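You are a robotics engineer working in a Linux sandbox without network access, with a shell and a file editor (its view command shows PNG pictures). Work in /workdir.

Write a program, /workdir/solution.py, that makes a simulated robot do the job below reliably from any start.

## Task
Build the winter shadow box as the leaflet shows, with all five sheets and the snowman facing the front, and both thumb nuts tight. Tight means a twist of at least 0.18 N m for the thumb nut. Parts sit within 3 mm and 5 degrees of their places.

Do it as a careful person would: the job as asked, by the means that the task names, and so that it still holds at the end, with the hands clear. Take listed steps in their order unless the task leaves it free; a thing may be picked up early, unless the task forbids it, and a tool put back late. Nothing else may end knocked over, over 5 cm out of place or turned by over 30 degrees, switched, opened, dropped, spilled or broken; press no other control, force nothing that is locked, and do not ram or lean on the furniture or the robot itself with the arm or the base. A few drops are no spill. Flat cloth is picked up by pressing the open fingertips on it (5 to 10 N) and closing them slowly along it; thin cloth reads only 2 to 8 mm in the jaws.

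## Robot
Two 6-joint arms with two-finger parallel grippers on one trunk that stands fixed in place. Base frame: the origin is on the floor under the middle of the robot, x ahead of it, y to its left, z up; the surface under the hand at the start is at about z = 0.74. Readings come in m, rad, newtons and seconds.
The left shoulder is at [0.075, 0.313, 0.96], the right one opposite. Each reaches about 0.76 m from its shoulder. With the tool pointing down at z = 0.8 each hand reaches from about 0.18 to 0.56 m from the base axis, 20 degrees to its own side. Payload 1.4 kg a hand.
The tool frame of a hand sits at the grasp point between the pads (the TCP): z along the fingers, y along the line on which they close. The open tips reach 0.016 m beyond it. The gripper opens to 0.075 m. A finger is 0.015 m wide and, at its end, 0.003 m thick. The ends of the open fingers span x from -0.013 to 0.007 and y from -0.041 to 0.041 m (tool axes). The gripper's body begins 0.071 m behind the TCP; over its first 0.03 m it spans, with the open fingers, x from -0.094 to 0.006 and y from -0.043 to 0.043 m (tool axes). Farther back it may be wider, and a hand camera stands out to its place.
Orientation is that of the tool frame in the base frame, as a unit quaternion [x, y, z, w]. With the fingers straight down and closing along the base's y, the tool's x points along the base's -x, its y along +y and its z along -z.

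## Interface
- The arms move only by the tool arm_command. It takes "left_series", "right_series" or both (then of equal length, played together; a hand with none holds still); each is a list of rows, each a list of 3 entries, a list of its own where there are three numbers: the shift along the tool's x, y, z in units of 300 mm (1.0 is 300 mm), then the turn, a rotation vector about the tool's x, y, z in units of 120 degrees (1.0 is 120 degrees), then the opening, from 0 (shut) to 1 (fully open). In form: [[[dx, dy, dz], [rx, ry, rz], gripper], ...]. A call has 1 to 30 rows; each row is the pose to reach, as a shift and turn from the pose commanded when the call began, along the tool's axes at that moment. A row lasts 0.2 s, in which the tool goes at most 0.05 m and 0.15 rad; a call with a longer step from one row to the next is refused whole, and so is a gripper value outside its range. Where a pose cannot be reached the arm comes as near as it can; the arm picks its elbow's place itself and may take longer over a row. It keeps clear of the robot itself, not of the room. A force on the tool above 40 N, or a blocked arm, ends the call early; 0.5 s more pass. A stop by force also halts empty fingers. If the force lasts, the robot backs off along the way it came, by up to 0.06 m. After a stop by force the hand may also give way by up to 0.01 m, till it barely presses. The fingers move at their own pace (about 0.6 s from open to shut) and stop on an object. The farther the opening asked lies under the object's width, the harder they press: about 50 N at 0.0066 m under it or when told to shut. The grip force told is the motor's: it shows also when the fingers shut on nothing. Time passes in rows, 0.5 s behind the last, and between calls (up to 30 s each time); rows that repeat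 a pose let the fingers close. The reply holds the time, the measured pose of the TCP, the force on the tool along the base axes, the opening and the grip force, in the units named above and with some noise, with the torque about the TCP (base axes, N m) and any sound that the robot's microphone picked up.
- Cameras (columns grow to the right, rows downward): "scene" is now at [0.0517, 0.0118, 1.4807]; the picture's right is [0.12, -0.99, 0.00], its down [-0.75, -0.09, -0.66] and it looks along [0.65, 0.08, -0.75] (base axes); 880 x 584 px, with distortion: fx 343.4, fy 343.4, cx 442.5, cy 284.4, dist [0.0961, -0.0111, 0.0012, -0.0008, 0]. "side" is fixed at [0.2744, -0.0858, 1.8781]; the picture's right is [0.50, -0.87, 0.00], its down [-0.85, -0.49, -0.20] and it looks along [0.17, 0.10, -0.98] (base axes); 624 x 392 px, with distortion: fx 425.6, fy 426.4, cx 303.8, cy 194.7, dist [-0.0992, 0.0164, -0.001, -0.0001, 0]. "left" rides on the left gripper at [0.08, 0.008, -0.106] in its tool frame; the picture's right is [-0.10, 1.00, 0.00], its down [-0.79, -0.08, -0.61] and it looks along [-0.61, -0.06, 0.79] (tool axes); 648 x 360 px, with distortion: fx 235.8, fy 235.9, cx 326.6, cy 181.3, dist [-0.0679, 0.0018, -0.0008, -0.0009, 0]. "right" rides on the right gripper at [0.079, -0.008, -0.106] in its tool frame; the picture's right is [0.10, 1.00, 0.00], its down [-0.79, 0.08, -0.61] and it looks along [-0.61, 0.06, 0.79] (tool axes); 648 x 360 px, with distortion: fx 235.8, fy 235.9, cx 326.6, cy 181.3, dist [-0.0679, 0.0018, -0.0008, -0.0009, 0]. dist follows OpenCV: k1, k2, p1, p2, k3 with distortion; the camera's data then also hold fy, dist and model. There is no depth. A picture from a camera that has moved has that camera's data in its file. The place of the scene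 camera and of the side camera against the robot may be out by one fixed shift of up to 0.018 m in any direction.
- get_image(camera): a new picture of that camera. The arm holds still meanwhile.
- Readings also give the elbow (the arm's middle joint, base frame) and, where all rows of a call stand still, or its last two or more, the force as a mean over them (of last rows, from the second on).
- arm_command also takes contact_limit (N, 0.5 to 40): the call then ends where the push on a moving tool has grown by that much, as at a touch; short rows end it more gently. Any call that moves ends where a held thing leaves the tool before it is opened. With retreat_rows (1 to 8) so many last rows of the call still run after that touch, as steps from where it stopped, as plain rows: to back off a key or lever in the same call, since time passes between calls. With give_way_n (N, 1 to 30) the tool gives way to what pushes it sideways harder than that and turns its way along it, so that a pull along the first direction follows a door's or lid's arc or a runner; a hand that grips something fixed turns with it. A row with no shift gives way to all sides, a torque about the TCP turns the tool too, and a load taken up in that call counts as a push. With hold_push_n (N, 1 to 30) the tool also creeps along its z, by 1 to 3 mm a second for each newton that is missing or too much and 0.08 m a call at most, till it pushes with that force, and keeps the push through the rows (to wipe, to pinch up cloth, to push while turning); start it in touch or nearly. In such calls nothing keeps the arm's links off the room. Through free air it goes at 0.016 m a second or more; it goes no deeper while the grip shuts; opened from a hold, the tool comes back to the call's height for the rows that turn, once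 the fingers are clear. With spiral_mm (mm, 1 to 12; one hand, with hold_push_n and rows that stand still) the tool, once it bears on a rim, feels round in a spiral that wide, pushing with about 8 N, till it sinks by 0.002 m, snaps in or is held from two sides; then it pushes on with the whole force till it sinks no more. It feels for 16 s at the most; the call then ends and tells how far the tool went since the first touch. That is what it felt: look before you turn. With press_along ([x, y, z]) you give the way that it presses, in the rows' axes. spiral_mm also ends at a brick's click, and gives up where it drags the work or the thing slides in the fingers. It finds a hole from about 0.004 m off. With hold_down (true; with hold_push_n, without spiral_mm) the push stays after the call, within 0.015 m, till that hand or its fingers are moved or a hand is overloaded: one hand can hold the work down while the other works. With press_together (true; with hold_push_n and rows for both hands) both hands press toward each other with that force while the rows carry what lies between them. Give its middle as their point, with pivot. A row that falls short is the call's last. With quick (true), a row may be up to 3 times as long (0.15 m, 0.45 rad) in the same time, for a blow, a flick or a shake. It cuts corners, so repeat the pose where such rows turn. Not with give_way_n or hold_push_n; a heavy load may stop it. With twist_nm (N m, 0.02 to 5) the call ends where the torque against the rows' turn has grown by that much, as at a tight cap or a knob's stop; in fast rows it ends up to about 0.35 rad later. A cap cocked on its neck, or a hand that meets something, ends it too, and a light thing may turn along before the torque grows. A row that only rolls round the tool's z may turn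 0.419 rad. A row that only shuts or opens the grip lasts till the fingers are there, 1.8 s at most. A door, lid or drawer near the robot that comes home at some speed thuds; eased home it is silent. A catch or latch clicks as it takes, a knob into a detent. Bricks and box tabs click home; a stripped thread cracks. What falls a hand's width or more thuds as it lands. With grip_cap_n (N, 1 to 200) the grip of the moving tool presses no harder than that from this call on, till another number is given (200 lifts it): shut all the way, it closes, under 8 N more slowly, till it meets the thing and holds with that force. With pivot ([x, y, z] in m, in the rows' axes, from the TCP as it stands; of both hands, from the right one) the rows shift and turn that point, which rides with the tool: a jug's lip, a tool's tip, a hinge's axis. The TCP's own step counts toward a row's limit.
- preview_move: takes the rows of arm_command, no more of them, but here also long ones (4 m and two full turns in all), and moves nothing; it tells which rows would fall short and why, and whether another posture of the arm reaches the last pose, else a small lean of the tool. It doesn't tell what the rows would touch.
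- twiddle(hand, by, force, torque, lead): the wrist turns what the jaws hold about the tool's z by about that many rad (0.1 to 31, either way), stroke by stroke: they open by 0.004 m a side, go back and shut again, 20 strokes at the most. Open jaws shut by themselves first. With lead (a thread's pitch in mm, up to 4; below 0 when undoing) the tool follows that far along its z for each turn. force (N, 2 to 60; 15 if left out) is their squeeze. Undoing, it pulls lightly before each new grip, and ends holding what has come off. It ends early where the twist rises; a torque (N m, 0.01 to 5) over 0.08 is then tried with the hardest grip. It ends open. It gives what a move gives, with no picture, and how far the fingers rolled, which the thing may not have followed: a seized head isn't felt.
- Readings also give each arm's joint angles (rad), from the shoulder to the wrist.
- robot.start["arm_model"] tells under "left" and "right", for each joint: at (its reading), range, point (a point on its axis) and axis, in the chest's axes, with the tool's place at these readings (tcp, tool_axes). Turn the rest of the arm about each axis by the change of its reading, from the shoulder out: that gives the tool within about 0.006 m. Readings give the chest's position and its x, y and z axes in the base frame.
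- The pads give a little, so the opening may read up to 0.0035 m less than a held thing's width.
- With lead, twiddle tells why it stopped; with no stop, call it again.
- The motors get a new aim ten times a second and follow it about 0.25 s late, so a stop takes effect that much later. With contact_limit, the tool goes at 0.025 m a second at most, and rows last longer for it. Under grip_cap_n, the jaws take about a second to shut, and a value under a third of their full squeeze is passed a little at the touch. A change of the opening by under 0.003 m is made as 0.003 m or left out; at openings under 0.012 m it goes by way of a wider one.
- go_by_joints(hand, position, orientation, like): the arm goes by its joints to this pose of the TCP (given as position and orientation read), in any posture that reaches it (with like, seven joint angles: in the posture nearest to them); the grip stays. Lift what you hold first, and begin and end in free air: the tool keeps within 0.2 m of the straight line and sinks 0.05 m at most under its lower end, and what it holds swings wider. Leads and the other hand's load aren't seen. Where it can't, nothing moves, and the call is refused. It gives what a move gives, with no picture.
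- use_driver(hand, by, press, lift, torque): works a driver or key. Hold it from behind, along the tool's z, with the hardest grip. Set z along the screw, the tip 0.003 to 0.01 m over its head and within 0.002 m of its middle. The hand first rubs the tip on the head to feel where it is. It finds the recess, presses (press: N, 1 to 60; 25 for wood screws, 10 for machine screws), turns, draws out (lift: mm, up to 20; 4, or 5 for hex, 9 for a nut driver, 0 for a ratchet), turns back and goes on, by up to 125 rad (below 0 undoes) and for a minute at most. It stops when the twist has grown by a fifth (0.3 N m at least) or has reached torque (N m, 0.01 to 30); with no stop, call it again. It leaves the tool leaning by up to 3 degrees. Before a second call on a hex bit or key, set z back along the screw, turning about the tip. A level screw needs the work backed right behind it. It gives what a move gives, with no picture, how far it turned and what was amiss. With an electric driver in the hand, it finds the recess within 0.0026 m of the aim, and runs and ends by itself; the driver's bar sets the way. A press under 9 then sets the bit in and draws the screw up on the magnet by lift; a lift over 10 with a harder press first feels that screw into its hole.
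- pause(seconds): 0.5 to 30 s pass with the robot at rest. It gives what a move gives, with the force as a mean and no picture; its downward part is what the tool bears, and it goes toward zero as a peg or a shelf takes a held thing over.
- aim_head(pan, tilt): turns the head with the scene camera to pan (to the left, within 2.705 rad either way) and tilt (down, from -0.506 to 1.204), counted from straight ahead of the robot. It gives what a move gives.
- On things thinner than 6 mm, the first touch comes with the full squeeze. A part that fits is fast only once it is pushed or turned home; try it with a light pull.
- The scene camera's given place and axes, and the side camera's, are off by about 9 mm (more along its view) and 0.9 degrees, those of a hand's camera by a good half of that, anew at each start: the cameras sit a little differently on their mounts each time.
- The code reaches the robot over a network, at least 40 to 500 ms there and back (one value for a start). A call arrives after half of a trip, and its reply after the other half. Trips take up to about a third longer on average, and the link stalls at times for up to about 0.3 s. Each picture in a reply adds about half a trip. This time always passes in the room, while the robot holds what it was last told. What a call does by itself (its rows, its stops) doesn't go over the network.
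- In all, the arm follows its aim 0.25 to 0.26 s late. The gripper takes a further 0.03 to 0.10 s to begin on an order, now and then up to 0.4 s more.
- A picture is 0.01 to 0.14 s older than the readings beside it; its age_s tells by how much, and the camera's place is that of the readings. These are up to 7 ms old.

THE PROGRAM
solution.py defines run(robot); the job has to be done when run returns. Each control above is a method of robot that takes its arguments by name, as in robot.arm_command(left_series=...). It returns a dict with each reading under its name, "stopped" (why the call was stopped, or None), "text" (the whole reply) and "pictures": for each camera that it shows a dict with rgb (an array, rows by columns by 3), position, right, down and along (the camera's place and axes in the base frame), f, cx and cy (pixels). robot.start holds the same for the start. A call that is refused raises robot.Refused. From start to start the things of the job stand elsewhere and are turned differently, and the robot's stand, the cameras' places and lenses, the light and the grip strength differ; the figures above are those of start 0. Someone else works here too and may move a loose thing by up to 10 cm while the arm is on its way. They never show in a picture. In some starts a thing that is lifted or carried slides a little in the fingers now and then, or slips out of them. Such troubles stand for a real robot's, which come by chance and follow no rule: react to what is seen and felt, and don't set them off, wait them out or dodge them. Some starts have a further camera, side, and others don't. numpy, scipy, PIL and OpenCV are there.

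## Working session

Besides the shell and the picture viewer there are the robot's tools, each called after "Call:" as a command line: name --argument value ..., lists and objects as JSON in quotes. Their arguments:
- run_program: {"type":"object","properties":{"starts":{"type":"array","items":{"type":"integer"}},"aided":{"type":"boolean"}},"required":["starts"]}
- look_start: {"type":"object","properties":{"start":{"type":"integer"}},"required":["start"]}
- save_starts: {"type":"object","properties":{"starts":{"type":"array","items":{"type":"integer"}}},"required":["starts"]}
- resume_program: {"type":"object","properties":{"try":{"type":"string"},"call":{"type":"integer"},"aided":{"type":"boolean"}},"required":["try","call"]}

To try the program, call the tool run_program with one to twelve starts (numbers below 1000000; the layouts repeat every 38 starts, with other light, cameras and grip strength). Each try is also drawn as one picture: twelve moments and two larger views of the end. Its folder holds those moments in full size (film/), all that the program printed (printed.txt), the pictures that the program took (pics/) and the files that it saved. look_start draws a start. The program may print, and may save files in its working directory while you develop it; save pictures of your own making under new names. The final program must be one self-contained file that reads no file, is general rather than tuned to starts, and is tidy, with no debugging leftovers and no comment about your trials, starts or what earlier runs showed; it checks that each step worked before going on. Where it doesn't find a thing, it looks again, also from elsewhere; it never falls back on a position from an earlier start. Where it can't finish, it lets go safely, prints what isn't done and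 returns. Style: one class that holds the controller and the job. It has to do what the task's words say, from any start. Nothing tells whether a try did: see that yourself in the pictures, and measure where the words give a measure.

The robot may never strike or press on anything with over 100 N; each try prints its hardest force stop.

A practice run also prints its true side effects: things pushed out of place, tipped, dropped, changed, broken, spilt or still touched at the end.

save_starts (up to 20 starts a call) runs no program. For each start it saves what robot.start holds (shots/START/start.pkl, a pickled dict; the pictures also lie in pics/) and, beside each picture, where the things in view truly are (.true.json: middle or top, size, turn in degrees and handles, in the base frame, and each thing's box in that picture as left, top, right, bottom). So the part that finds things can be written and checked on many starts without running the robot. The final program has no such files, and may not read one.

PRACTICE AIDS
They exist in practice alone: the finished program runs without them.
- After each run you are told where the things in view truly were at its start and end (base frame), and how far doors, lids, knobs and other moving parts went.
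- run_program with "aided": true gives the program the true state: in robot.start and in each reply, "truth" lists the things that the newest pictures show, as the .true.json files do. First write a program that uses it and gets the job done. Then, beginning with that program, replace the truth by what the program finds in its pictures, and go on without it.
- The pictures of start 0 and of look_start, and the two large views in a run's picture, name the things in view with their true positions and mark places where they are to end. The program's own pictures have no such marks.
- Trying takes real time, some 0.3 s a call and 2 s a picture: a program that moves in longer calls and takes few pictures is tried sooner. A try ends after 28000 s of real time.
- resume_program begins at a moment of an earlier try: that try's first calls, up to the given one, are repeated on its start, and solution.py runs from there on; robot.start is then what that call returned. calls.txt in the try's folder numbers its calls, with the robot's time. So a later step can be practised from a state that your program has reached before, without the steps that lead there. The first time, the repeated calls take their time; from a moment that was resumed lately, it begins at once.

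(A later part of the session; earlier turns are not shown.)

```bash
cd /workdir && cat src/g_find.py; cat b4.py drop.py lib.py
```

```text
    # ------------------------------------------------------------ finding things

    def find_box(self, view):
        """Searches a whole view for the box, by the board's colour and then by the edges."""
        maps, guess = colour_maps(view), pose((0.5, 0.0, self.table))
        for span, count, turn in ((0.3, 31, 0.12), (0.03, 13, 0.025)):
            poses = scatter(guess[:3, 3], span, count, [rz(k * turn) @ guess[:3, :3] for k in range(-5, 6)])
            guess = poses[paint_scores(view, maps, BOX_PAINT, poses).argmax()]
        best = fit_box(view, guess, moved_solids(guess, FRAME_SOLIDS + BOARD_SOLIDS), 0.07)
        if best.match < 0.55 or best.count < 200:
            return False
        self.state[48:] = *best.pose[:2, 3], heading(best.pose)
        self.doubt[48:], self.doubt[:, 48:] = 0, 0
        self.loosen_box(0.02, 0.03)
        return True

    def ground(self, points, radius, on_roof):
        """The height of what lies under each point; not a number where a step is too near to stand on."""
        x, y = apply(inv(self.box), points)[..., :2].T
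        height = np.full(np.shape(x), np.nan if on_roof else 0.0)
        for _, low, high in (ROOF_PLACE,) if on_roof else (BOARD_SOLIDS[0], FRAME_SOLIDS[0]):
            out = np.maximum(np.maximum(low[0] - x, x - high[0]), np.maximum(low[1] - y, y - high[1]))
            height = np.where(out < 0.002, high[2], np.where(out < radius, np.nan, height))
        return self.table + height

    def seek(self, view, part, allowed):
        """Poses at which a part's colours show in a view, the best first; allowed(points) bounds the search."""
        maps, found, spots = colour_maps(view), [], []
        key = next(iter(part.paint))
        middle = np.mean(part.paint[key][:, :3], 0)
        stances = [([np.eye(3)], 0.0)]
        if part.lying:
            stances.append(([rz(a * DEG) @ ry(part.lying[0]) for a in range(0, 360, 15)], part.lying[1]))
        pixels = peaks(maps[key], 0.004 * view.focus[0] / (view.pose[2, 3] - self.table), 0.08, 60)
        for pixel, on_roof in itertools.product(pixels, {False, "roof" in self.done}):
            spot = at_height(view, pixel, self.table + (ROOF_TOP if on_roof else BOARD_TOP) + middle[2])
            if not allowed(spot[None])[0] or any(np.linalg.norm(spot - other) < 0.015 for other in spots):
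                continue
            spots.append(spot)
            for turns, lift in stances:
                poses = np.vstack([scatter(spot - R @ middle, 0.02, 11, [R]) for R in turns])
                for _ in range(2):
                    poses[:, 2, 3] = lift + self.ground(poses[:, :3, 3] + poses[:, :3, 2] * part.waist, 0.008, on_roof)
                    real, poses = np.isfinite(poses[:, 2, 3]), np.nan_to_num(poses)
                    scores = paint_scores(view, maps, part.paint, poses) * (real & allowed(poses[:, :3, 3]))
                    best = poses[scores.argmax()]
                    poses = scatter(best[:3, 3], 0.004, 9, [rz(a * DEG) @ best[:3, :3] for a in (0, -4, 4, -8, 8)])
                if scores.max() > 0.4:
                    found.append(SimpleNamespace(colour=scores.max(), pose=best))
        return sorted(found, key=lambda hit: -hit.colour)

    def spot(self, view, part, allowed, solids):
        """Like seek, with each pose fitted to the edges and rated by both."""
        hits = self.seek(view, part, allowed)[:6]
        for hit in hits:
            turns = range(0, 180, 12) if part is ROOF else (0,)
            fit = max((self.fit_resting([view], part, hit.pose @ pose(R=rz(a * DEG)), solids) for a in turns),
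                      key=lambda fit: fit.match)
            shown = fit.count / len(part.outline(apply(inv(fit.pose), view.pose[:3, 3])))
            hit.pose, hit.match, hit.merit = fit.pose, fit.match, fit.match * hit.colour * min(1.0, 2 * shown)
            hit.shown = shown  # DBG
        return sorted(hits, key=lambda hit: -hit.merit)

    @staticmethod
    def fit_resting(views, part, T, solids):
        """Fits a part that rests on something, and so keeps its height and its stance."""
        up, steps, handicap = 0.0025 if views[0].camera in SIDE else 0.001, (0, -0.003, 0.003), 0.04
        searches = [(9, 7, 5, 3, 2, 2), (5, 4, 3, 2, 2), (2, 2, 2, 2)]
        if part is ROOF:
            doubt, searches, shifts = [0.004, 0.004, up, 0.005, 0.005, 0.2], [(8, 6, 4, 3, 2, 2)], []
        elif part.sheet:
            doubt, searches, handicap = [0.002, 0.008, up, 0.003, 0.03, 0.01], [(6, 4, 3, 2, 2), (3, 2, 2)], 0.15
            shifts = [pose((x, 0, 0), ry(lean)) for x in steps for lean in (0, -0.08, 0.08)]
        elif lies(T):
            doubt = [up, 0.004, 0.004, 0.2, 0.02, 1e-4]
            shifts = [pose((0, y, z), rx((y - top) / part.height)) for y, top, z in itertools.product(steps, repeat=3)]
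        else:
            doubt, shifts = [0.004, 0.004, up, 0.005, 0.005, 1e-4], [pose((x, y, 0)) for x in steps for y in steps]

        def best(starts, searches):
            return max((fit_pose(views, part.outline, start, doubt, solids, part.own, reaches)
                        for start in starts for reaches in searches), key=lambda fit: fit.match)

        fit = best([T], searches)
        if shifts and fit.match < 0.85 and views[0].camera in SIDE:
            other = best([T @ shift for shift in shifts[1:]], searches if part.sheet else [(3, 2, 2)])
            if other.match > fit.match + handicap:
                return other
        return fit

    def in_reach_zone(self, points):
        """Where loose things may be: on the table in front of the leaflet, but not among the sheets in the rack."""
        x, y, _ = apply(inv(self.box), points).T
        rack = (np.abs(y - RAILS_Y) < 0.09) & (x > RAILS_X[0] - 0.02) & (x < BOARD_HIGH[0])
        return (points[:, 0] > 0.16) & (points[:, 0] < self.back) & (np.abs(y) < 0.6) & ~rack

    def unclaimed(self, name):
        """A test for the places at which a thing may be: not where another thing or a ring is known to be."""
        others = self.things.keys() - {name}
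        solids = [piece for other in others for piece in moved_solids(self.where(other), PARTS[other].solids)]
        if name in NUTS:
            solids.append(solid((-20, -20, 0), (20, 20, 30), self.box @ pose(np.r_[RINGS["fir"], 0])))

        def allowed(points):
            good = self.in_reach_zone(points)
            for frame, low, high in solids:
                local = apply(inv(frame), np.c_[points[:, :2], np.full(len(points), frame[2, 3] + 0.004)])
                gap = np.linalg.norm(np.maximum(np.maximum(low - local, local - high), 0), axis=1)
                good &= (gap > 0.006) | (points[:, 2] > apply(frame, [low, high])[:, 2].max() - 0.002)
            return good

        return allowed

    def overview(self, pan=0.0):
        """A picture from the head, with its pose corrected by the box."""
        if abs(self.reading["head pan, tilt"][0] - pan) + abs(self.reading["head pan, tilt"][1] - 1.0) > 0.03:
            self.note(self.robot.aim_head(pan=pan, tilt=1.0))
        view = self.snap("scene")
        view.anchored = self.sight_box(view)
        return view

    def find_sheets(self, view):
        """Tells the sheets in the rails apart by the colour of their top bars."""
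        maps, names, places = colour_maps(view), list(SLOTS), [self.box @ T for T in RAILS]
        shares = np.array([[bar_colours(view, maps, name, T).mean() for T in places] for name in names])
        rails = list(max(itertools.permutations(range(5)), key=lambda order: shares[range(5), order].sum()))
        print("DBG sheets", rails, shares[range(5), rails])
        if shares[range(5), rails].min() < 0.25:
            return False
        for name, rail in zip(names, rails):
            self.put(name, places[rail])
            self.racked[name] = RAILS[rail]
        return True

    def tint(self, view, name):
        """Notes in a view how far it looks and where a sheet's colour shows; white counts only in thin, strange bars."""
        view.depth = depth_map(view, self.solids(name, fixed=FRAME_SOLIDS))
        view.tint = colour_maps(view)[SHEET_COLOURS[name]]
        if SHEET_COLOURS[name] == "white":
            block = np.ones((int(0.03 * view.focus[0] / (view.pose[2, 3] - self.table)) | 1,) * 2)
            paler, brighter = (cv2.morphologyEx(image, cv2.MORPH_TOPHAT, block)
                               for image in (np.maximum(view.tint, view.covered), view.soft[..., 2]))
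            strange = depth_map(view, self.solids(*SLOTS, fixed=FRAME_SOLIDS)) > np.minimum(view.depth, 8)
            view.tint *= np.maximum(ramp(paler, 0.25, 0.6), ramp(brighter, 0.6, 1.4)) * strange

    def locate_sheet(self, name, views, last):
        """The fit of a sheet to some views, searched for in all poses round its last one."""
        part, solids, middle = PARTS[name], self.solids(name), last @ pose(SHEET_MIDDLE)

        def merits_of(middles, share):
            sunk = self.table - (part.borders[0] @ middles[:, 2, :3].T).min(0) - middles[:, 2, 3]
            return sheet_merits(views, part, middles, min(0.45, 0.8 * share)) - ramp(sunk, 0.0, 0.03)

        seeds = [pose(self.random.normal(middle[:3, 3], 0.07) - [0, 0, self.random.uniform(0, 0.15)], R)
                 for R in Rotation.random(12000, self.random).as_matrix()]
        seeds += [middle] + [self.box @ T @ pose(SHEET_MIDDLE) for T in RAILS + SEATS[name]]
        T = evolve(merits_of, np.array(seeds), self.random) @ pose(-SHEET_MIDDLE)
        fit = fit_pose(views, part.outline, T, [0.01] * 3 + [0.1] * 3, solids, part.own, (5, 4, 3, 2, 2))

        def likeliness(T):
            print("DBG flip", sum(mark_merit(view, part, T, solids) for view in views), merits_of(T[None] @ pose(SHEET_MIDDLE), 1.0)[0] * 100, np.sum(T[:3, :3] * last[:3, :3]))
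            return (sum(mark_merit(view, part, T, solids) for view in views) + 0.3 * np.sum(T[:3, :3] * last[:3, :3])
                    + 30 * merits_of(T[None] @ pose(SHEET_MIDDLE), 1.0)[0])

        fit.pose = max((fit.pose @ pose(SHEET_MIDDLE, flip) @ pose(-SHEET_MIDDLE)
                        for flip in Rotation.create_group("D2").as_matrix()), key=likeliness)
        print("DBG located", name, round(fit.match, 2), fit.count, (inv(self.box) @ fit.pose)[:3, 3] * 1000, self.dbg_error(name, fit.pose))
        return fit

    def find_sheet(self, name):
        """Finds a sheet however it has fallen or is held out: from well above it first, then from ever closer by."""
        T, holder = self.where(name), self.things[name].hand
        hands, point = [hand for hand in SIDE if hand != holder], apply(T, SHEET_MIDDLE)
        if not holder:
            self.put(name, self.box @ self.racked[name])
            point[2] = self.table + 0.05
        for hand in hands:
            self.park(hand)
        views = [self.overview()]
        for reach, directions in SHEET_LOOKS[bool(holder):]:
            for hand in hands:
                for yaw, elevation in directions:
                    with contextlib.suppress(Blocked):
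                        views.append(self.look_at(hand, point, -SIDE[hand] * yaw * DEG, elevation * DEG, reach, PARTS))
                        self.sight_box(views[-1])
                self.park(hand)
            for view in views:
                self.tint(view, name)
            fit = self.locate_sheet(name, views, T)
            if fit.match > 0.45 and fit.count > 100:
                self.put(name, fit.pose, holder)
                point = apply(fit.pose, SHEET_MIDDLE)
                if reach < 0.3:
                    return
        self.put(name, T, holder)
        raise Trouble(f"the {name} sheet cannot be made out")

    def find_in(self, view, name):
        """Looks for a loose thing anywhere in a view, and notes its place if it shows clearly."""
        hits = self.spot(view, PARTS[name], self.unclaimed(name), self.solids(name))
        print("DBG find", name, view.camera, [(round(h.colour,2), round(h.match,2), round(h.shown,2), lies(h.pose)) for h in hits[:3]])
        if name in NUTS and name in self.things:
            hits.sort(key=lambda hit: (hit.merit < 0.6, np.linalg.norm(hit.pose[:3, 3] - self.where(name)[:3, 3])))
        if not hits or hits[0].merit < (0.34 if name in FIGURES else 0.6):
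            return False
        self.put(name, hits[0].pose)
        if name == "snowman":
            self.face_known = False
        return True

    def find(self, *names):
        """Finds these things and all lost ones: from the head, then with the hands parked, then with their cameras."""
        self.lost += [name for name in names if name not in self.lost]
        for name in SLOTS.keys() & self.lost:
            self.find_sheet(name)
            self.lost.remove(name)

        def search(view):
            self.lost = [name for name in self.lost if not self.find_in(view, name)]
            return not self.lost

        if not self.lost or search(self.overview()):
            return
        for hand in SIDE:
            self.park(hand)
        if search(self.overview(-0.25)):
            return
        for hand, y, turn in (("right", -0.2, 0), ("right", -0.16, 40), ("right", -0.42, 0), ("left", 0.05, -30),
                              ("left", 0.25, 0)):
            view = self.look_at(hand, apply(self.box, (-0.06, y, 0.03)), turn * DEG, 65 * DEG, 0.3)
            self.sight_box(view)
            self.park(hand)
            if search(view):
                return
        raise Trouble(f"the {self.lost[0]} is nowhere to be seen")

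    def refit(self, name, view):
        """Corrects a resting thing's pose by a close view. Tells whether it still is about where it was."""
        part, T, solids = PARTS[name], self.where(name), self.solids(name)
        fit = self.fit_resting([view], part, T, solids)
        if fit.match < 0.75 and not part.sheet:
            free = self.unclaimed(name)
            hits = self.spot(view, part, lambda at: free(at) & (np.linalg.norm(at - T[:3, 3], axis=1) < 0.06), solids)
            if hits and hits[0].match > fit.match + 0.03:
                fit = SimpleNamespace(pose=closest_twin(part, hits[0].pose, T), match=hits[0].match, count=fit.count)
        print("DBG refit", name, round(fit.match,2), fit.count, (fit.pose[:3,3]-T[:3,3])*1000, self.dbg_error(name, fit.pose))
        painted = name in FIGURES and paint_scores(view, colour_maps(view), part.paint, fit.pose[None])[0] > 0.55
        if fit.match < (0.45 if painted else 0.6) or fit.count < (15 if part.sheet else 25):
            return False
        upright = not part.sheet or fit.pose[2, 2] > 0.99
        self.put(name, self.grounded(part, fit.pose, view.pose[:3, 3]) if upright else fit.pose, self.things[name].hand)
        return True

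    def grounded(self, part, T, eye, heights=(0.0, BOARD_TOP, FLOOR_TOP, WALL_TOP, ROOF_TOP, THREAD_TOP)):
        """T moved along the line of sight to the nearest height at which the part can rest."""
        lift = part.lying[1] if part.lying and lies(T) else 0.0
        drop = min(self.table + lift + np.array(heights) - T[2, 3], key=abs)
        sight = apply(T, (0, 0, part.waist)) - eye
        return pose(sight * drop / sight[2]) @ T if abs(drop) < 0.0045 and unit(sight)[2] < -0.3 else T

    def refit_held(self, name, *views, resting=False):
        """Corrects the pose of a held thing, which may have slid or turned between the pads.

        One view hardly tells how far off a nut is. While it rests on something, its height settles that;
        in the air it is taken to stay as it is, or else to have slid downward.
        """
        part, T, hand = PARTS[name], self.where(name), self.things[name].hand
        tool, solids = self.tool(hand), self.solids(name)
        pinch = pose(apply(tool, PINCH), rz(heading(tool, 1) - math.pi / 2))
        back, shifts = inv(pinch) @ T, [np.zeros(3)]
        if part is NUT:
            doubt = [0.003 if resting else 0.0006, 0.001, 0.0002 if resting else 0.003, 0.03, 0.1, 0.03]
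        elif name in FIGURES:
            doubt, sight = [0.005, 0.001, 0.005, 0.03, 0.1, 0.03], unit(apply(inv(pinch), views[0].pose[:3, 3]))
            shifts += [0.005 * sight, -0.005 * sight]
        else:
            doubt = [0.003, 0.001, 0.003, 0.01, 0.1, 0.01]

        def outline(eye):
            return moved(back, part.outline(apply(inv(back), eye)))

        def merit(fit):
            change = untwist(inv(pinch) @ fit.pose)
            return fit.match - 0.3 * abs(change[4]) - 2 * abs(change[0])

        def best(shifts):
            return max((fit_pose(views, outline, pinch @ pose(shift, ry(turn)), doubt, solids,
                                 moved_solids(back, part.own), reaches)
                        for shift in shifts for turn in (0, -0.1, 0.1, -0.25, 0.25)
                        for reaches in ((8, 6, 4, 3, 2, 2), (3, 2, 2))), key=merit)

        fit = best(shifts)
        if part.sheet and fit.match < 0.8:
            fit = max(fit, best([(x * MM, 0, 0) for x in (-36, -18, 18, 36)]), key=merit)
        if part is NUT and fit.match < 0.8 and not resting:
            fit = max(fit, best([(x * MM, 0, z * MM) for x in (-3, 0, 3) for z in (-4, -8)]), key=merit)
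        change = untwist(inv(pinch) @ fit.pose)
        print("DBG held", name, "resting" if resting else "", round(fit.match,2), fit.count, change*1000, self.dbg_error(name, fit.pose @ back))
        if fit.match < 0.6 or fit.count < 20:
            return False
        if part is not NUT or resting or np.linalg.norm(change * [1, 1, 1, 0, 0.02, 0]) > 0.0015:
            self.put(name, fit.pose @ back, hand)
        return True

    def read_face(self, view, span=100 * DEG):
        """Turns the snowman's noted pose to where it faces, if its face shows within span of the camera's bearing."""
        T = self.where("snowman")
        eye = apply(inv(T), view.pose[:3, 3])
        turns = math.atan2(eye[1], eye[0]) + np.arange(-span, span, DEG)
        red, green, blue = np.log(cv2.GaussianBlur(view.rgb.astype(np.float32), (0, 0), 0.7) + 10).transpose(2, 0, 1)
        disc = cv2.getStructuringElement(cv2.MORPH_ELLIPSE, (int(0.006 * view.focus[0] / np.linalg.norm(eye)) | 1,) * 2)
        merit = 1.0
        for dots, image, shares, least in ((NOSE, red - blue, [0.25] * 4, 0.0),
                                           (BUTTONS_AND_EYES, -green, [0.5, 0.5, 0.15, 0.15], 0.03)):
            points = np.vstack([dots @ rz(turn).T for turn in turns])
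            shown = ~SNOWMAN.hidden(points * [1.05, 1.05, 1], eye) & in_sight(view, apply(T, points))
            pixels = project(view, apply(T, points)).astype(np.float32)
            values = cv2.remap(cv2.morphologyEx(image, cv2.MORPH_TOPHAT, disc), pixels[None], None, cv2.INTER_CUBIC)
            merit = merit * np.sqrt(least + (values[0].clip(0) * shown).reshape(len(turns), -1) @ shares)
        print("DBG face", merit.max().round(2), round(turns[merit.argmax()] / DEG))
        if merit.max() < 0.11:
            return False
        peak = np.maximum(merit - 0.6 * merit.max(), 0) * (np.abs(turns - turns[merit.argmax()]) < 20 * DEG)
        self.put("snowman", T @ pose(R=rz(np.average(turns, weights=peak))))
        self.face_known = True
        print("DBG face turn", self.dbg_error("snowman"))
        return True

    def close_view(self, name, yaw=None, elevation=55 * DEG, reach=0.17):
        """A picture of a thing from close by, taken with the nearer hand."""
        point = apply(self.where(name), (0, 0, PARTS[name].waist))
        hand = "left" if point[1] > 0.1 else "right"
        self.park(OTHER[hand])
        if yaw is None:
            yaw = math.atan2(point[1] - SIDE[hand] * SHOULDER[1], point[0])
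        view = self.look_at(hand, point, yaw, elevation, reach, (name,))
        self.sight_box(view)
        return view

    def inspect(self, name, *viewpoint):
        """Looks at a thing from close by. Tells whether it was where it should be."""
        view = self.close_view(name, *viewpoint)
        found = self.refit(name, view)
        if found and name == "snowman" and not lies(self.where(name)):
            self.read_face(view)
        return found

    def examine(self, name):
        """Makes sure of a loose thing's pose. A snowman whose face shows from no side is turned away from the robot."""
        faceless = 0
        for yaw in (None, 70 * DEG, -70 * DEG, 105 * DEG, -105 * DEG):
            if not self.inspect(name, yaw):
                self.find(name)
            elif name != "snowman" or self.face_known or lies(self.where(name)):
                return
            else:
                faceless += 1
        if faceless < 3 or lies(self.where(name)):
            raise Trouble(f"the {name} cannot be made out")
        self.put(name, pose(self.where(name)[:3, 3]))
        self.face_known = True
def arm_drop(b, name, rows):
    """opens the jaws so many rows after the sheet has been gripped"""
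    left=[rows]; drive=functools.partial(ShadowBoxBuilder.drive,b)
    def patched(paths, forces=None, **o):
        hand=next(iter(paths)); path=paths[hand]
        if b.held(hand)==name and left[0] is not None:
            if left[0]>=len(path): left[0]-=len(path)
            else:
                k=left[0]; left[0]=None; del Dev.drive
                cm=b.commands(hand,path); last=b.arms[hand].sent; P=[]
                for q in cm[:k+3]:
                    G=forward(hand,np.clip(q,Q_LOW,Q_HIGH)); P+=between(last,G,0.047,0.14); last=G
                P=P[:30]; arm=b.arms[hand]
                rows=[[list(s[:3]/0.3),list(s[3:]/(120*DEG)),0.0 if i<len(P)-3 else 0.16] for i,s in enumerate(untwist(inv(arm.sent)@T) for T in P)]
                b.note(b.robot.arm_command(**{hand+'_series':rows})); arm.sent=P[-1]
                print('DROP',name,'at',(inv(b.box)@b.where(name))[:3,3]*1000)
                b.grip(hand,0.0)
        return drive(paths,forces,**o)
    Dev.drive=lambda self,*a,**k: patched(*a,**k)
def body(b):
    rng=np.random.default_rng(int(abs(b.reading['left_position'][0]*1e4+b.reading['right_position'][1]*1e5)))
    b.insist(b.prepare); b.insist(b.bring_box_near)
    names=list(SLOTS); k=rng.choice([0,1,2,3,4,4])
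    for name in names[:k]: b.complete(name)
    b.mark('before'); name=names[k]; arm_drop(b,name,int(rng.integers(7,36)))
    try: b.fit_sheet(name)
    except Trouble as t: print('TROUBLE',t)
    b.mark('dropped'); point=b.where(name)[:3,3].copy(); point[2]=b.table+0.05
    b.put(name,pose((2,2,0)))
    b.park('left'); b.park('right'); b.overview()
    for yaw,el in ((-10,55),(-75,50),(-35,75)):
        b.sight_box(b.look_at('left',point,yaw*DEG,el*DEG,0.3,PARTS))
    print('Not done',name,[(t['centre'],round(t['yaw']),t['tilt']) for t in b.robot.truth if name in t['name']])
def arm_drop(b, name, rows):
    """opens the jaws so many rows after the sheet has been gripped"""
    left=[rows]; drive=functools.partial(ShadowBoxBuilder.drive,b)
    def patched(paths, forces=None, **o):
        hand=next(iter(paths)); path=paths[hand]
        if b.held(hand)==name and left[0] is not None:
            if left[0]>=len(path): left[0]-=len(path)
            else:
                k=left[0]; left[0]=None; del Dev.drive
                cm=b.commands(hand,path); last=b.arms[hand].sent; P=[]
                for q in cm[:k+3]:
                    G=forward(hand,np.clip(q,Q_LOW,Q_HIGH)); P+=between(last,G,0.047,0.14); last=G
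                P=P[:30]; arm=b.arms[hand]
                rows=[[list(s[:3]/0.3),list(s[3:]/(120*DEG)),0.0 if i<len(P)-3 else 0.16] for i,s in enumerate(untwist(inv(arm.sent)@T) for T in P)]
                b.note(b.robot.arm_command(**{hand+'_series':rows})); arm.sent=P[-1]
                print('DROP',name,'at',(inv(b.box)@b.where(name))[:3,3]*1000)
                b.grip(hand,0.0)
        return drive(paths,forces,**o)
    Dev.drive=lambda self,*a,**k: patched(*a,**k)
import glob
for _f in sorted(glob.glob('/workdir/src/[a-d]_*.py')): exec(compile(open(_f).read(),_f,'exec'))
import pickle,time
from common import grid,save,start,truth
np.set_printoptions(precision=2,suppress=True,linewidth=200)
def tcp_of(rd,h): return pose(rd[h+'_position'],Rotation.from_quat(rd[h+'_orientation']).as_matrix())
def draw(v,pts,s=3,col=(255,0,0),im=None):
    if im is None: im=cv2.resize(v.rgb,None,fx=s,fy=s,interpolation=cv2.INTER_CUBIC)
    for u in project(v,pts): cv2.circle(im,tuple(((u+.5)*s-.5).round().astype(int).tolist()),1,col,-1)
    return im
def load_class(extra=''):
    src=''.join(open(f).read() for f in sorted(glob.glob('/workdir/src/[e-x]_*.py')))+extra
    open('/tmp/cls.py','w').write(src); exec(compile(src,'/tmp/cls.py','exec'),globals()); return ShadowBoxBuilder
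def replay(run,fy,extra='',verbose=False):
    st,rec,log=pickle.load(open(f'runs/{run}/rec.pkl','rb')); cur=[None]
    b=load_class(extra)(SimpleNamespace(start=st,get_image=lambda camera:cur[0])); b.state[48:50]=.513,fy
    return b,cur,rec
def from_state(run,call):
    cls=load_class(open('/workdir/dev.py').read().split('def run(')[0]); b=Dev.__new__(Dev); np.set_printoptions(precision=3)
    vars(b).update(pickle.load(open(f'runs/{run}/state_{call}.pkl','rb'))); b.robot=SimpleNamespace(truth=[],n=0); return b
def from_pic(run,k,_c={}):
    if run not in _c: _c[run]=pickle.load(open(f'runs/{run}/rec.pkl','rb'))[0]
    cam,png,d,tr,st=_c[run][k]
    cls=load_class(open('/workdir/dev.py').read().split('def run(')[0]); b=Dev.__new__(Dev); vars(b).update(pickle.loads(st)); b.robot=SimpleNamespace(truth=tr,n=0)
    v=SimpleNamespace(**d); v.rgb=cv2.imdecode(png,1); v.soft=cv2.GaussianBlur(np.sqrt(v.rgb.astype(np.float32)+12),(0,0),.6); v.covered=np.zeros(v.rgb.shape[:2],np.uint8); b.mark_robot(v)
    return b,v
```

```bash
cd /workdir && cat t107.py; cat dev.py; cat mk.py; cat b2.py; cat ed.py; cat lg
```

```text
from t102 import *
P=pickle.load(open('/tmp/fallen_poses.pkl','rb'))
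flip=pose(R=rz(math.pi))
def fixed(r):
    d=data[r]; T=P[r]; c=apply(T,(0,0,.05))
    s=r[-3:]
    if s in('401','403','410'): T=pose(c,ry(-30*DEG))@pose((0,0,-.05))
    if s=='406': T=pose((0.425,0.306,0.805),rx(36*DEG))@pose((0,0,-.05))
    if s=='400': T=pose(c,ry(48*DEG))@pose((0,0,-.05))
    want=rz((d['truth']['yaw']+90)*DEG)[:,1]
    return T if T[:3,1]@want>0 else T@flip
def rim_grasps(name):
    out=[]
    spots=[(0,y,94,0,0,-1) for y in (-50,-25,25,50)]+[(0,s*64,z,0,-s,0) for s in (1,-1) for z in (20,45,62,80)]+[(0,y,6,0,0,1) for y in (-50,0,50)]
    for row in np.array(spots,float):
        p,n=row[:3]*MM,row[3:]
        for s in (1,-1):
            for pitch in range(-180,180,15):
                R=aim(s*90*DEG,pitch*DEG)
                if R[:,2]@n>0.3: out.append(('face',pose(p,R)@pose(-PINCH),0.004,row[1:3],pitch))
            if name!='night sky' and row[2]>55 and abs(row[1])!=50:
                x=np.array([s,0,0.]); F=np.c_[np.cross(n,x),n,x]
                for yaw in (0,180):
                    for pitch in (-30,-15,0,15,30,45,60):
                      for deep in (7,0):
                        R=F@aim(yaw*DEG,pitch*DEG); tip=max(-x@R@(np.array([e,0,16])*MM-PINCH) for e in (-9,6))
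                        out.append(('edge%d'%deep,pose(p+(tip-deep*MM)*x,R)@pose(-PINCH),0.012,row[1:3],pitch))
    return out
def backed(T,gap):
    up=np.array([0,0,1.]); return pose(gap*unit(up-T[2,1]*T[:3,1]-T[:3,2]))@T
if __name__=='__main__':
  for r,d in data.items():
    if r[-3:] in ('407','409'): continue
    b=Dev.__new__(Dev); vars(b).update(d['state']); name=d['name']; T=fixed(r); b.backed=backed
    b.things=dict(b.things)
    for f in FIGURES: b.put(f,b.box@SEATS[f][0])
    b.put(name,T); obs=b.obstacles(name); ok=[]
    for kind,G,w,at,pitch in rim_grasps(name):
        for hand in SIDE:
            A=T@G
            if b.reserve(hand,A)<0: continue
            c,o=b.rate(hand,[A,backed(A,.025),backed(A,.05),shifted(A,dz=.03)],w,obs)
            if c<9 and b.room_at(hand,[A],w,obs)>0:
                direct=[]
                for tag,goal,rise in [('slot%d'%h,shifted(b.box@SEATS[name][0],dz=h*MM),.118-h*MM) for h in (0,30,60)]+[('rail%d%s'%(k,'+-'[j]),b.box@R@f,.11) for k,R in enumerate(RAILS) for j,f in enumerate((np.eye(4),flip)) if all(np.linalg.norm(b.things[n].pose-R)>.02 for n in SLOTS)]:
                    E=goal@G
                    if b.reserve(hand,E)>0 and b.rate(hand,[E,backed(E,.04),shifted(E,dz=rise)],w-.004,obs)[0]<9: direct.append(tag)
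                ok.append((round(c,2),hand,kind,at.tolist(),pitch,direct))
    ok.sort()
    print(r,name,(inv(b.box)@T)[:3,3]*1000,len(ok),'direct',sum(bool(o[-1]) for o in ok),'slot',sum(any('slot' in x for x in o[-1]) for o in ok))
    for o in ok[:5]: print('    ',o)


import pickle, base64, traceback, time, zlib
np.set_printoptions(precision=1, suppress=True, linewidth=200, legacy='1.25')
TRUE = {"snowman": "snowman", "fir": "fir figure", "roof": "roof", "first nut": "nut", "second nut": "nut"}
def dbg_angles(T): return 'yaw %.0f pitch %.0f' % (wrap(heading(T, 1) - math.pi / 2) / DEG, math.atan2(-T[2, 0], -T[2, 2]) / DEG)
class Counted:
    def __init__(s, robot, n=0): s.r, s.n, s.start, s.Refused, s.truth = robot, n, robot.start, robot.Refused, robot.start.get('truth', [])
    def __getattr__(s, k):
        def call(**kw):
            r = getattr(s.r, k)(**kw)
            s.n += 1
            if k == 'get_image': s.truth = r.get('truth', [])
            return r
        return call
class Dev(ShadowBoxBuilder):
    views = []; log = []
    def snap(self, camera):
        v = super().snap(camera); print(f'[{self.robot.n} p{len(Dev.views)}]', end=' ')
        Dev.views.append((camera, cv2.imencode('.png', v.rgb)[1], {k: x for k, x in vars(v).items() if k not in ('rgb', 'soft', 'covered')}, self.robot.truth, pickle.dumps(self.pack())))
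        return v
    def send(self, series, **o):
        r = super().send(series, **o)
        for h in series: Dev.log.append((h, inverse(h, self.arms[h].sent), self.arms[h].q, self.reading[h + '_ft_force'], self.reading[h + '_ft_torque']))
        return r
    def pack(self): return {k: v for k, v in vars(self).items() if k != 'robot'}
    def mark(self, tag):
        print(f'\n=== {tag} call {self.robot.n} clock {self.reading["clock"]} cpu {time.process_time():.0f}')
        pickle.dump(self.pack(), open(f'state_{self.robot.n}.pkl', 'wb'))
    def dbg_error(self, name, T=None):
        """truth minus estimate (mm), both taken against the box; then yaw and tilt"""
        T = self.where(name) if T is None else T
        ts = [t for t in self.robot.truth if TRUE.get(name, name + ' sheet') in t['name']]
        if not ts: return ''
        for f in self.robot.truth:
            if 'box frame' in f['name']: self.gauge = pose((*f['centre'][:2], .74), rz((f['yaw'] + 90) * DEG))
        if not hasattr(self, 'gauge') or np.shape(self.gauge) != (4, 4): return ''
        T = inv(self.box) @ T; c = apply(T, (0, 0, ts[0]['size'][2] / 2)); G = inv(self.gauge)
        t = min(ts, key=lambda t: np.linalg.norm(c - apply(G, t['centre'])))
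        return f"TRUE {(apply(G, t['centre']) - c) * 1000} yaw {wrap((t['yaw'] - 90) * DEG + heading(G)) / DEG:.0f} vs {heading(T) / DEG:.1f} tilt {t['tilt']} vs {math.acos(min(1, T[2, 2])) / DEG:.0f}"
def run(robot):
    import sys
    out = sys.stdout; sys.stdout = open('log.txt', 'w', buffering=1)
    b = Dev.__new__(Dev)
    if STATE: vars(b).update(pickle.loads(zlib.decompress(base64.b64decode(STATE)))); b.robot = Counted(robot, CALL)
    else: b.__init__(Counted(robot))
    try: body(b)
    except Exception: print(traceback.format_exc())
    finally:
        b.mark('end'); pickle.dump((Dev.views, Dev.log), open('rec.pkl', 'wb')); sys.stdout.close(); sys.stdout = out
        lines = open('log.txt').read().splitlines()
        print('\n'.join(l[:110] for l in lines if any(k in l for k in ('Starting over', 'failed:', 'Not done', 'is built', '=== end', 'thing left', 'passed its limit', 'was blocked')))[-900:])
import sys,glob,re,base64,zlib
src=''.join(open(f).read() for f in sorted(glob.glob('/workdir/src/[a-y]_*.py')))
if sys.argv[1]=='final':
    src=''.join(l for l in src.splitlines(True) if 'DBG' not in l)+open('/workdir/src/z_run.py').read()
else:
    st,call=None,0
    if len(sys.argv)>2:
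        call=int(sys.argv[3]); st=base64.b64encode(zlib.compress(open(f'/workdir/runs/{sys.argv[2]}/state_{call}.pkl','rb').read())).decode()
    src+=open('/workdir/dev.py').read()+f'STATE={st!r}\nCALL={call}\n'+open(sys.argv[1]).read()
compile(src,'solution.py','exec'); open('/workdir/solution.py','w').write(src)
def body(b):
    for name in SLOTS:
        try: b.find_sheet(name); print('RES',name,b.sits(name))
        except Trouble as t: print('RES',t)
def sub(f,a,b):
    f='/workdir/src/'+f if '/' not in f else f
    s=open(f).read(); assert s.count(a)==1,(f,s.count(a),a); open(f,'w').write(s.replace(a,b))
#!/bin/bash
grep -v "^  \|Traceback\|run_path" runs/$1/log.txt | sed 's/DBG d2 [0-9]* //g; s/DBG //g'
```

```bash
cd /workdir && cp -r src /tmp/src_bak10 && cat > p2.py <<'EOF'
from ed import sub
sub('h_plan.py','''    def surroundings(self, hand):
        """All that a hand must keep clear of, with the other arm as it stands."""
        other = OTHER[hand]
        joints = skeleton(other, self.joints(other))[1]
        arm = [solid((-45,) * 3, (45,) * 3, pose(p)) for p in np.linspace(joints[2], joints[3], 4)]
        return self.obstacles(self.held(hand)) + arm + [solid((-100, -50, -220), (110, 50, 20), self.tool(other))]
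''','''    def arm_solids(self, hand, q=None):
        """An arm's forearm and hand, with some room round them."""
        T, joints, _ = skeleton(hand, self.joints(hand) if q is None else q)
        forearm = [solid((-45,) * 3, (45,) * 3, pose(p)) for p in np.linspace(joints[2], joints[3], 4)]
        blocks = hand_blocks(hand, self.opening(hand) if q is None else 0.03)
        return moved_solids(self.mount(hand), forearm + [(T, b.min(0) - 0.006, b.max(0) + 0.006) for b in blocks])

    def surroundings(self, hand):
        """All that a hand must keep clear of, with the other arm as it stands."""
        return self.obstacles(self.held(hand)) + self.arm_solids(OTHER[hand])
''')
sub('i_handle.py','''        """Ways to grip a thing that is at a given pose: a cost, the tool's pose, and the width between the pads.

        A way costs the more, the more it is like one that has been tried on the thing before.
        """
        part, circle_yaws, along, up = PARTS[name], np.arange(-12, 12) * 15 * DEG, 0.0, 0.0
        if part.sheet:
            ways = [(heading(at) + s * 90 * DEG, part.width, 0.0) for s in (1, -1)]
            pitches, along = {25: 0.0, 35: 0.1, 15: 0.2, 45: 0.5}, 0.01
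        elif part is ROOF:
''','''        """Ways to grip a thing that is at a given pose: a cost, the tool's pose, and the width between the pads."""
        part, circle_yaws, up = PARTS[name], np.arange(-12, 12) * 15 * DEG, 0.0
        if part.sheet:
            return [(cost, at @ pose((0, 0.01, part.waist), aim(yaw * DEG, pitch * DEG)) @ pose(-PINCH), part.width)
                    for yaw in (90, -90) for pitch, cost in ((25, 0.0), (35, 0.1), (15, 0.2), (45, 0.5))]
        if part is ROOF:
''')
sub('i_handle.py','''        waist = apply(at, (0, along, part.waist)) + [0, 0, up]
        grasps = [(cost + extra, pose(waist + [0, 0, 0.003 * (part is NUT and pitch != 0)], aim(yaw, pitch * DEG))
                   @ pose(-PINCH), width) for yaw, width, cost in ways for pitch, extra in pitches.items()]
        tried = [T for other, T in self.tried if other == name and np.linalg.norm(T[:3, 3] - waist) < 0.03]
        return [(cost + sum(max(0.0, 0.6 - np.linalg.norm(logm(T[:3, :3].T @ old[:3, :3]))) for old in tried), T, width)
                for cost, T, width in grasps]

    @staticmethod
    def backed(T, gap):
        """The tool pose drawn back from T, both upward and along the fingers."""
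        return pose(gap * unit(np.array([0, 0, 1.0]) - T[:3, 2])) @ T
''','''        waist = apply(at, (0, 0, part.waist)) + [0, 0, up]
        return [(cost + extra, pose(waist + [0, 0, 0.003 * (part is NUT and pitch != 0)], aim(yaw, pitch * DEG))
                 @ pose(-PINCH), width) for yaw, width, cost in ways for pitch, extra in pitches.items()]

    def ranked(self, name, grasps):
        """Some ways to grip a thing, the best first; one costs the more, the more it is like those tried before."""
        def likeness(T):
            return sum(max(0.0, 0.6 - np.linalg.norm(logm(T[:3, :3].T @ old[:3, :3]))) for other, old in self.tried
                       if other == name and np.linalg.norm(old[:3, 3] - T[:3, 3]) < 0.03)

        return sorted(((cost + likeness(T), T, width) for cost, T, width in grasps), key=lambda grasp: grasp[0])

    @staticmethod
    def backed(T, gap):
        """The tool pose drawn back from T, both along the fingers and as far upward as the pads allow."""
        return T @ pose(gap * unit(T[2, :3] * [1, 0, 1] - [0, 0, 1]))
''')
sub('i_handle.py','''    def plan(self, name, at, goals, rise=0.03, first_fit=False):
        """The cheapest way to carry a thing from a pose to one of some goals with one grip.

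        A goal is a cost, a pose, and whether the thing may be turned about the upright there.
        """
        best, part = SimpleNamespace(cost=math.inf), PARTS[name]
        obstacles = self.obstacles(name)
        for (cost, T, width), hand in itertools.product(sorted(self.grasps(name, at), key=lambda g: g[0]), SIDE):
            if cost >= best.cost or self.reserve(hand, T) < 0:
                continue
''','''    def plan(self, name, at, goals, rise=0.03, first_fit=False, giver=None, q=None):
        """The cheapest way to carry a thing from a pose to one of some goals with one grip.

        A goal is a cost, a pose, and whether the thing may be turned about the upright there.
        A giver is a hand that holds the thing out, as it stands or at joint angles q.
        """
        best, part, obstacles = SimpleNamespace(cost=math.inf), PARTS[name], self.obstacles(name)
        beside = self.arm_solids(giver, q) if giver else []
        for (cost, T, width), hand in itertools.product(self.ranked(name, self.grasps(name, at)), SIDE):
            if cost >= best.cost or hand == giver or self.reserve(hand, T) < 0:
                continue
''')
sub('i_handle.py','''self.rate(hand, poses, width, obstacles)
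                if cost + pick''','''self.rate(hand, poses, width, obstacles + beside)
                if cost + pick''')
sub('i_handle.py','''        """Grips a thing as planned, looking at it on the way, and lifts it."""
        hand, part = plan.hand, PARTS[name]
        self.park(OTHER[hand])
''','''        """Grips a thing as planned, looking at it on the way, and lifts it or takes it from the other hand."""
        hand, part, giver = plan.hand, PARTS[name], self.things[name].hand
        if not giver:
            self.park(OTHER[hand])
''')
sub('i_handle.py','''        print("DBG at grasp",''','''        if part.sheet and not plan.final:
            self.straight(hand, goal, force=1.2 * goal[:3, 2])
        print("DBG at grasp",''')
sub('i_handle.py','''        waist = apply(grip, (0, 0, part.waist))
        if part.sheet:
            square = rotv(np.cross(grip[:3, 0], [0, np.sign(grip[1, 0]), 0]))
            grip = pose(waist, square) @ pose(-waist) @ grip
        grip[1, 3] -= waist[1]
        plan.origin, self.arms[hand].plan = self.things[name].pose, plan
''','''        waist = apply(grip, apply(plan.grasp, PINCH) if part.sheet else (0, 0, part.waist))
        if part.sheet:
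            grip = pose(waist, rotv(np.cross(grip[:3, :3] @ plan.grasp[:3, 1], [0, 1, 0]))) @ pose(-waist) @ grip
        grip[1, 3] -= waist[1]
        plan.origin, self.arms[hand].plan = self.racked[name] if giver else self.things[name].pose, plan
''')
sub('i_handle.py','''        self.straight(hand, shifted(self.tool(hand), dz=0.03), 0.006)

    def approach''','''        if giver:
            self.grip(giver, self.arms[giver].plan.opening)
            self.straight(giver, self.tool(giver) @ pose((0, 0, -0.05)), 0.008)
            self.park(giver)
        else:
            self.straight(hand, shifted(self.tool(hand), dz=0.03), 0.006)
            if part.sheet:
                self.straight(hand, self.within_reach(hand, shifted(self.tool(hand), dz=0.1)))

    def approach''')
sub('i_handle.py','''        turn = heading(T, 1) - heading(planned, 1)
''','''        turn = logm(T[:3, :3] @ planned[:3, :3].T)[2]
''')
sub('i_handle.py','''    def bring(self, name, seats, rise):
        """Takes a thing in a grip that serves for one of its seats, first putting it aside as often as that needs.

        The seats are poses against the box.
        """
        def to_seat(at, first_fit=False):
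            goals = [(0.0, self.box @ seat, name != "snowman" and not PARTS[name].own) for seat in seats]
            return self.plan(name, at, goals, rise=rise, first_fit=first_fit)

        def make_plan():
            plan = None if lies(self.where(name)) else to_seat(self.where(name))
            if plan:
                plan.final = True
            return plan or self.plan_aside(name, lambda T: to_seat(T @ pose(R=rz(math.pi)), True))

        for _ in range(5):
            plan = self.fetch(name, make_plan)
            if plan.final:
                return plan
            self.set_aside(name, plan)
''','''    def plan_meeting(self, name, hand, grasp, to_seat):
        """A tool pose in which a hand that has a sheet in some grasp holds it out well to the other hand."""
        obstacles, meetings = self.obstacles(name), []
        for R in Rotation.random(2500, self.random).as_matrix():
            at = pose(self.random.uniform(*MEETING_ZONE) + [0, 0, self.table], R) @ pose(-SHEET_MIDDLE)
            poses = [at @ grasp, at @ grasp @ pose((0, 0, -0.05))]
            if R[2, 2] > 0.3 and min(self.reserve(hand, T) for T in poses) > 0.08:
                plan = to_seat(at, giver=hand, q=self.solve(hand, poses[0]))
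                if plan:
                    meetings.append((plan.cost + self.rate(hand, poses, 0.012, obstacles)[0] - R[2, 2], poses[0]))
        cost, T = min(meetings, key=lambda meeting: meeting[0], default=(math.inf, None))
        print("DBG meetings", hand, len(meetings), cost)
        return T if cost < math.inf else None

    def plan_rescue(self, name, to_seat):
        """A plan that lifts a fallen sheet by its rim, in a grip from which the other hand can take it over."""
        at, obstacles, plans = self.where(name), self.obstacles(name), []
        solids, grasps = obstacles + moved_solids(at, PARTS[name].bars), [(c, at @ T, w) for c, T, w in rim_grips()]
        for (cost, T, width), hand in itertools.product(self.ranked(name, grasps), SIDE):
            poses = [self.backed(T, gap) for gap in (0.004, 0.015, 0.03, 0.05)]
            extra, opening = self.rate(hand, poses, width, solids)
            if opening and self.room_at(hand, poses[:1], width + 0.002, obstacles) > 0:
                plans.append(SimpleNamespace(cost=cost + extra, hand=hand, grasp=inv(at) @ T, width=width,
                                             opening=opening, goal=inv(self.box) @ at, final=False))
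        plans.sort(key=lambda plan: plan.cost)
        print("DBG rescues", len(plans), [(p.hand, round(p.cost, 2), p.width, apply(p.grasp, PINCH) * 1000) for p in plans[:4]])
        return next((plan for plan in plans[:20]
                     if self.plan_meeting(name, plan.hand, plan.grasp, to_seat) is not None), None)

    def hold_out(self, name, hand, to_seat):
        """Holds a sheet out until the other hand, having looked at it, sees a way to take it over."""
        for _ in range(3):
            meeting = self.plan_meeting(name, hand, inv(self.things[name].pose), to_seat)
            if meeting is not None:
                self.travel(hand, meeting)
                self.find_sheet(name)
                if to_seat(self.where(name), giver=hand):
                    return
        raise Trouble(f"the {name} sheet cannot be handed over")

    def bring(self, name, rise):
        """Takes a thing in a grip that serves for its seat, first putting it aside or handing it over if need be."""
        part = PARTS[name]

        def to_seat(at, **options):
            goals = [(0.0, self.box @ seat, name != "snowman" and not part.own) for seat in SEATS[name]]
            return self.plan(name, at, goals, rise=rise, **options)

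        def make_plan():
            at = self.where(name)
            plan = None if part.lying and lies(at) else to_seat(at, giver=self.things[name].hand)
            if plan:
                plan.final = True
            elif not part.sheet:
                plan = self.plan_aside(name, lambda T: to_seat(T @ pose(R=rz(math.pi)), first_fit=True))
            elif not self.things[name].hand:
                plan = self.plan_rescue(name, to_seat)
            return plan

        for _ in range(5):
            plan = self.fetch(name, make_plan)
            if plan.final:
                return plan
            if part.sheet:
                self.hold_out(name, plan.hand, to_seat)
            else:
                self.set_aside(name, plan)
''')
s=open('src/j_job.py').read()
s=s.replace('self.bring(name, SEATS[name], ','self.bring(name, ').replace('''        self.straight(plan.hand, self.within_reach(plan.hand, shifted(self.tool(plan.hand), dz=0.1)))
''','')
open('src/j_job.py','w').write(s)
EOF
PYTHONPATH=. python3 p2.py && cat > b5.py <<'EOF'
def body(b):
    if not hasattr(b,'racked'):
        b.racked={n:min(RAILS,key=lambda R:np.linalg.norm(R-b.things[n].pose)) for n in SLOTS if n not in b.done and n not in b.lost}
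        free=[R for R in RAILS if not any(R is Q for Q in b.racked.values())]
        for n in SLOTS:
            if n not in b.racked: b.racked[n]=free.pop()
    name=next(n for n in SLOTS if n not in b.done)
    b.complete(name)
    print('Not done (test)',name,[(t['centre'],round(t['yaw']),t['tilt']) for t in b.robot.truth if name in t['name']])
EOF
cat t108.py | head -40; python3 mk.py b5.py 064_start411 248
```

```text
from lib import *
import sys,io,contextlib
cls=load_class(open('/workdir/dev.py').read().split('def run(')[0])
from lib import *
data=pickle.load(open('/tmp/fallen.pkl','rb'))
for r,d in data.items():
    if len(sys.argv)>1 and r[-3:] not in sys.argv[1]: continue
    b=Dev.__new__(Dev); vars(b).update(d['state']); name=d['name']; views=d['views']; b.robot=SimpleNamespace(truth=[])
    for v in views: b.tint(v,name)
    for seed in range(2):
        b.random=np.random.default_rng(seed); t=time.time(); o=io.StringIO()
        with contextlib.redirect_stdout(o): fit=b.locate_sheet(name,views,b.box@d['last'])
        T=fit.pose; c=apply(T,(0,0,.05))
        print(r[-3:],name,'%.1fs'%(time.time()-t),round(fit.match,2),fit.count,(c-d['truth']['centre'])*1000,'tilt',round(math.acos(T[2,2])/DEG),d['truth']['tilt'],'yaw',round(wrap(heading(T,1)-math.pi)/DEG),d['truth']['yaw'],[[round(float(x),1) for x in l.split()[2:4]] for l in o.getvalue().splitlines()[:4]])
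```

Call:
resume_program --try "064_start411" --call 248 --aided true

```text
start 411: the program ran to its end; ended at 637 s after 76 calls; force stops 0; side effects: none; picture: runs/065_start411/film.png
truly, at the start (base frame, m): night sky sheet middle [0.532, 0.223, 0.799], turned -90.0 degrees; village sheet middle [0.667, 0.223, 0.799], turned -90.0 degrees; fir wood sheet middle [0.487, 0.223, 0.799], turned -90.0 degrees; snowdrift sheet middle [0.622, 0.223, 0.799], turned -90.0 degrees; front arch sheet middle [0.577, 0.223, 0.799], turned -90.0 degrees; shadow box roof middle [0.635, -0.24, 0.764], turned -90.0 degrees; wooden snowman figure middle [0.467, -0.386, 0.769], turned 159.0 degrees; wooden fir figure middle [0.371, -0.027, 0.752], turned 139.0 degrees; thumb nut middle [0.522, -0.152, 0.755], turned 90.0 degrees; thumb nut middle [0.47, -0.187, 0.755], turned 174.0 degrees
truly, at the end (base frame, m): night sky sheet middle [0.445, -0.017, 0.811], turned -90.0 degrees; village sheet middle [0.425, -0.016, 0.811], turned -90.0 degrees; fir wood sheet middle [0.406, -0.016, 0.811], turned -90.0 degrees; snowdrift sheet middle [0.385, -0.016, 0.811], turned -90.0 degrees; front arch sheet middle [0.365, -0.017, 0.811], turned -90.0 degrees; shadow box roof middle [0.462, -0.243, 0.764], turned -90.0 degrees; wooden snowman figure middle [0.29, -0.355, 0.778], turned -92.0 degrees; wooden fir figure middle [0.306, -0.265, 0.779], turned 131.0 degrees; thumb nut middle [0.347, -0.155, 0.755], turned 90.0 degrees; thumb nut middle [0.296, -0.19, 0.755], turned 174.0 degrees; shadow box frame middle [0.385, -0.016, 0.815], turned -90.0 degrees; shadow box board middle [0.4, -0.015, 0.751], turned -90.0 degrees
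Not done (test) front arch [([0.365, -0.017, 0.811], -90, 0)]
=== end call 324 clock 637.0 cpu 40
```

```bash
cd /workdir && ./lg 065_start411 | grep -v "flip" | sed 's/\[[0-9]* p[0-9]*\] sight[^]]*\]//g' | grep -v '^ *$' | cut -c1-220
```

```text
located front arch 0.72 805 [-56.2  89.8  33.4] TRUE [ 0.4  0.2 -0.1] yaw 179 vs 178.6 tilt 108 vs 109
located front arch 0.75 1647 [-55.9  89.4  33.7] TRUE [ 0.2  0.6 -0.5] yaw 179 vs 178.3 tilt 108 vs 109
sits front arch [-35.9  89.4  12.7] TRUE [ 0.2  0.6 -0.5] yaw 179 vs 178.3 tilt 108 vs 109
rescues 80 [('right', -0.04, 0.012, array([-1., 22.,  6.])), ('left', -0.0, 0.012, array([-1., 22.,  6.])), ('right', 0.1, 0.012, array([ 0.6, 22. ,  6. ])), ('left', 0.11, 0.012, array([ 0.6, 22. ,  6. ]))]
meetings right 1 0.2013182834850028
plan front arch -0.04 right 0.03 [-55.9  89.4  33.7] yaw 88 pitch -0 yaw 89 pitch -0
[280 p11] refit front arch 0.88 157 [0.8 1.3 0.7] TRUE [-0.4 -0.7 -1.7] yaw 179 vs 178.0 tilt 108 vs 108
approach [-4.7  1.5 -0.8]
[282 p12] refit front arch 0.9 154 [-0.5 -0.8 -1. ] TRUE [ 0.2  0.2 -0.9] yaw 179 vs 177.8 tilt 108 vs 108
approach [-4.5  0.2 -1.1]
approach [-3.2  2.7 -0.2]
approach [-1.9  1.  -0.2]
at grasp [-1.5 -2.   1.1  4.4 -6.6 -2.2]
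gripped 0.011 [-1.8 -1.5  1.3  4.7 -7.5 -2.8]
meetings right 0 inf
meetings right 0 inf
meetings right 1 0.4948772754925437
located front arch 0.67 251 [-15.8 -69.9 280.8] TRUE [-0.5  0.2 -1.9] yaw 112 vs -87.6 tilt 49 vs 49
plan front arch 1.04 left 0.022 [-20.  -0.  21.] yaw -179 pitch -20 yaw -90 pitch 25
[302 p16] refit front arch 0.9 94 [-0.7  0.5 -0.3] TRUE [-0.5 -0.6 -1.5] yaw 112 vs -87.7 tilt 49 vs 49
approach [ 0.6 -0.1  2. ]
[304 p17] refit front arch 0.78 79 [-0.2 -0.7 -1.8] TRUE [-0.2 -0.1  0.1] yaw 112 vs -87.7 tilt 49 vs 49
approach [ 1.6 -0.4  3.9]
approach [-0.3 -0.1 -3. ]
at grasp [ 1.3  0.9 -2.5 -2.7 -2.1  2.5]
gripped 0.003 [ 1.4  0.6 -2.1  1.   3.1  6.1]
held front arch  0.92 142 [-1.5  0.1  3.1 -1.3  2.3 -1.3] TRUE [-0.2 -0.7 -2.1] yaw -180 vs 0.1 tilt 1 vs 1
hover [  0.1  -0.4 106.7  -3.9   2.3   2.1]
lowered [-0.9  0.6 83.6  3.8 -0.9 -0.6]
lowered [-0.8  0.9 53.4  7.5  5.6 -3.3]
lowered [-0.4  0.7 23.9  3.8  4.   0.2]
lowered [-0.6 -1.3  1.2 -5.   3.   2.2]
refit front arch 0.96 28 [-0.2  0.  -0.2] TRUE [ 0.2 -1.   0.2] yaw -180 vs 0.2 tilt 0 vs 0
sits front arch [-0.2  0.2  0. ] TRUE [ 0.2 -1.2  0. ] yaw -180 vs 0.2 tilt 0 vs 0
sits front arch [-0.  0.  0.] TRUE [ 0. -1.  0.] yaw -180 vs 0.0 tilt 0 vs 0
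Not done (test) front arch [([0.365, -0.017, 0.811], -90, 0)]
=== end call 324 clock 637.0 cpu 40
```

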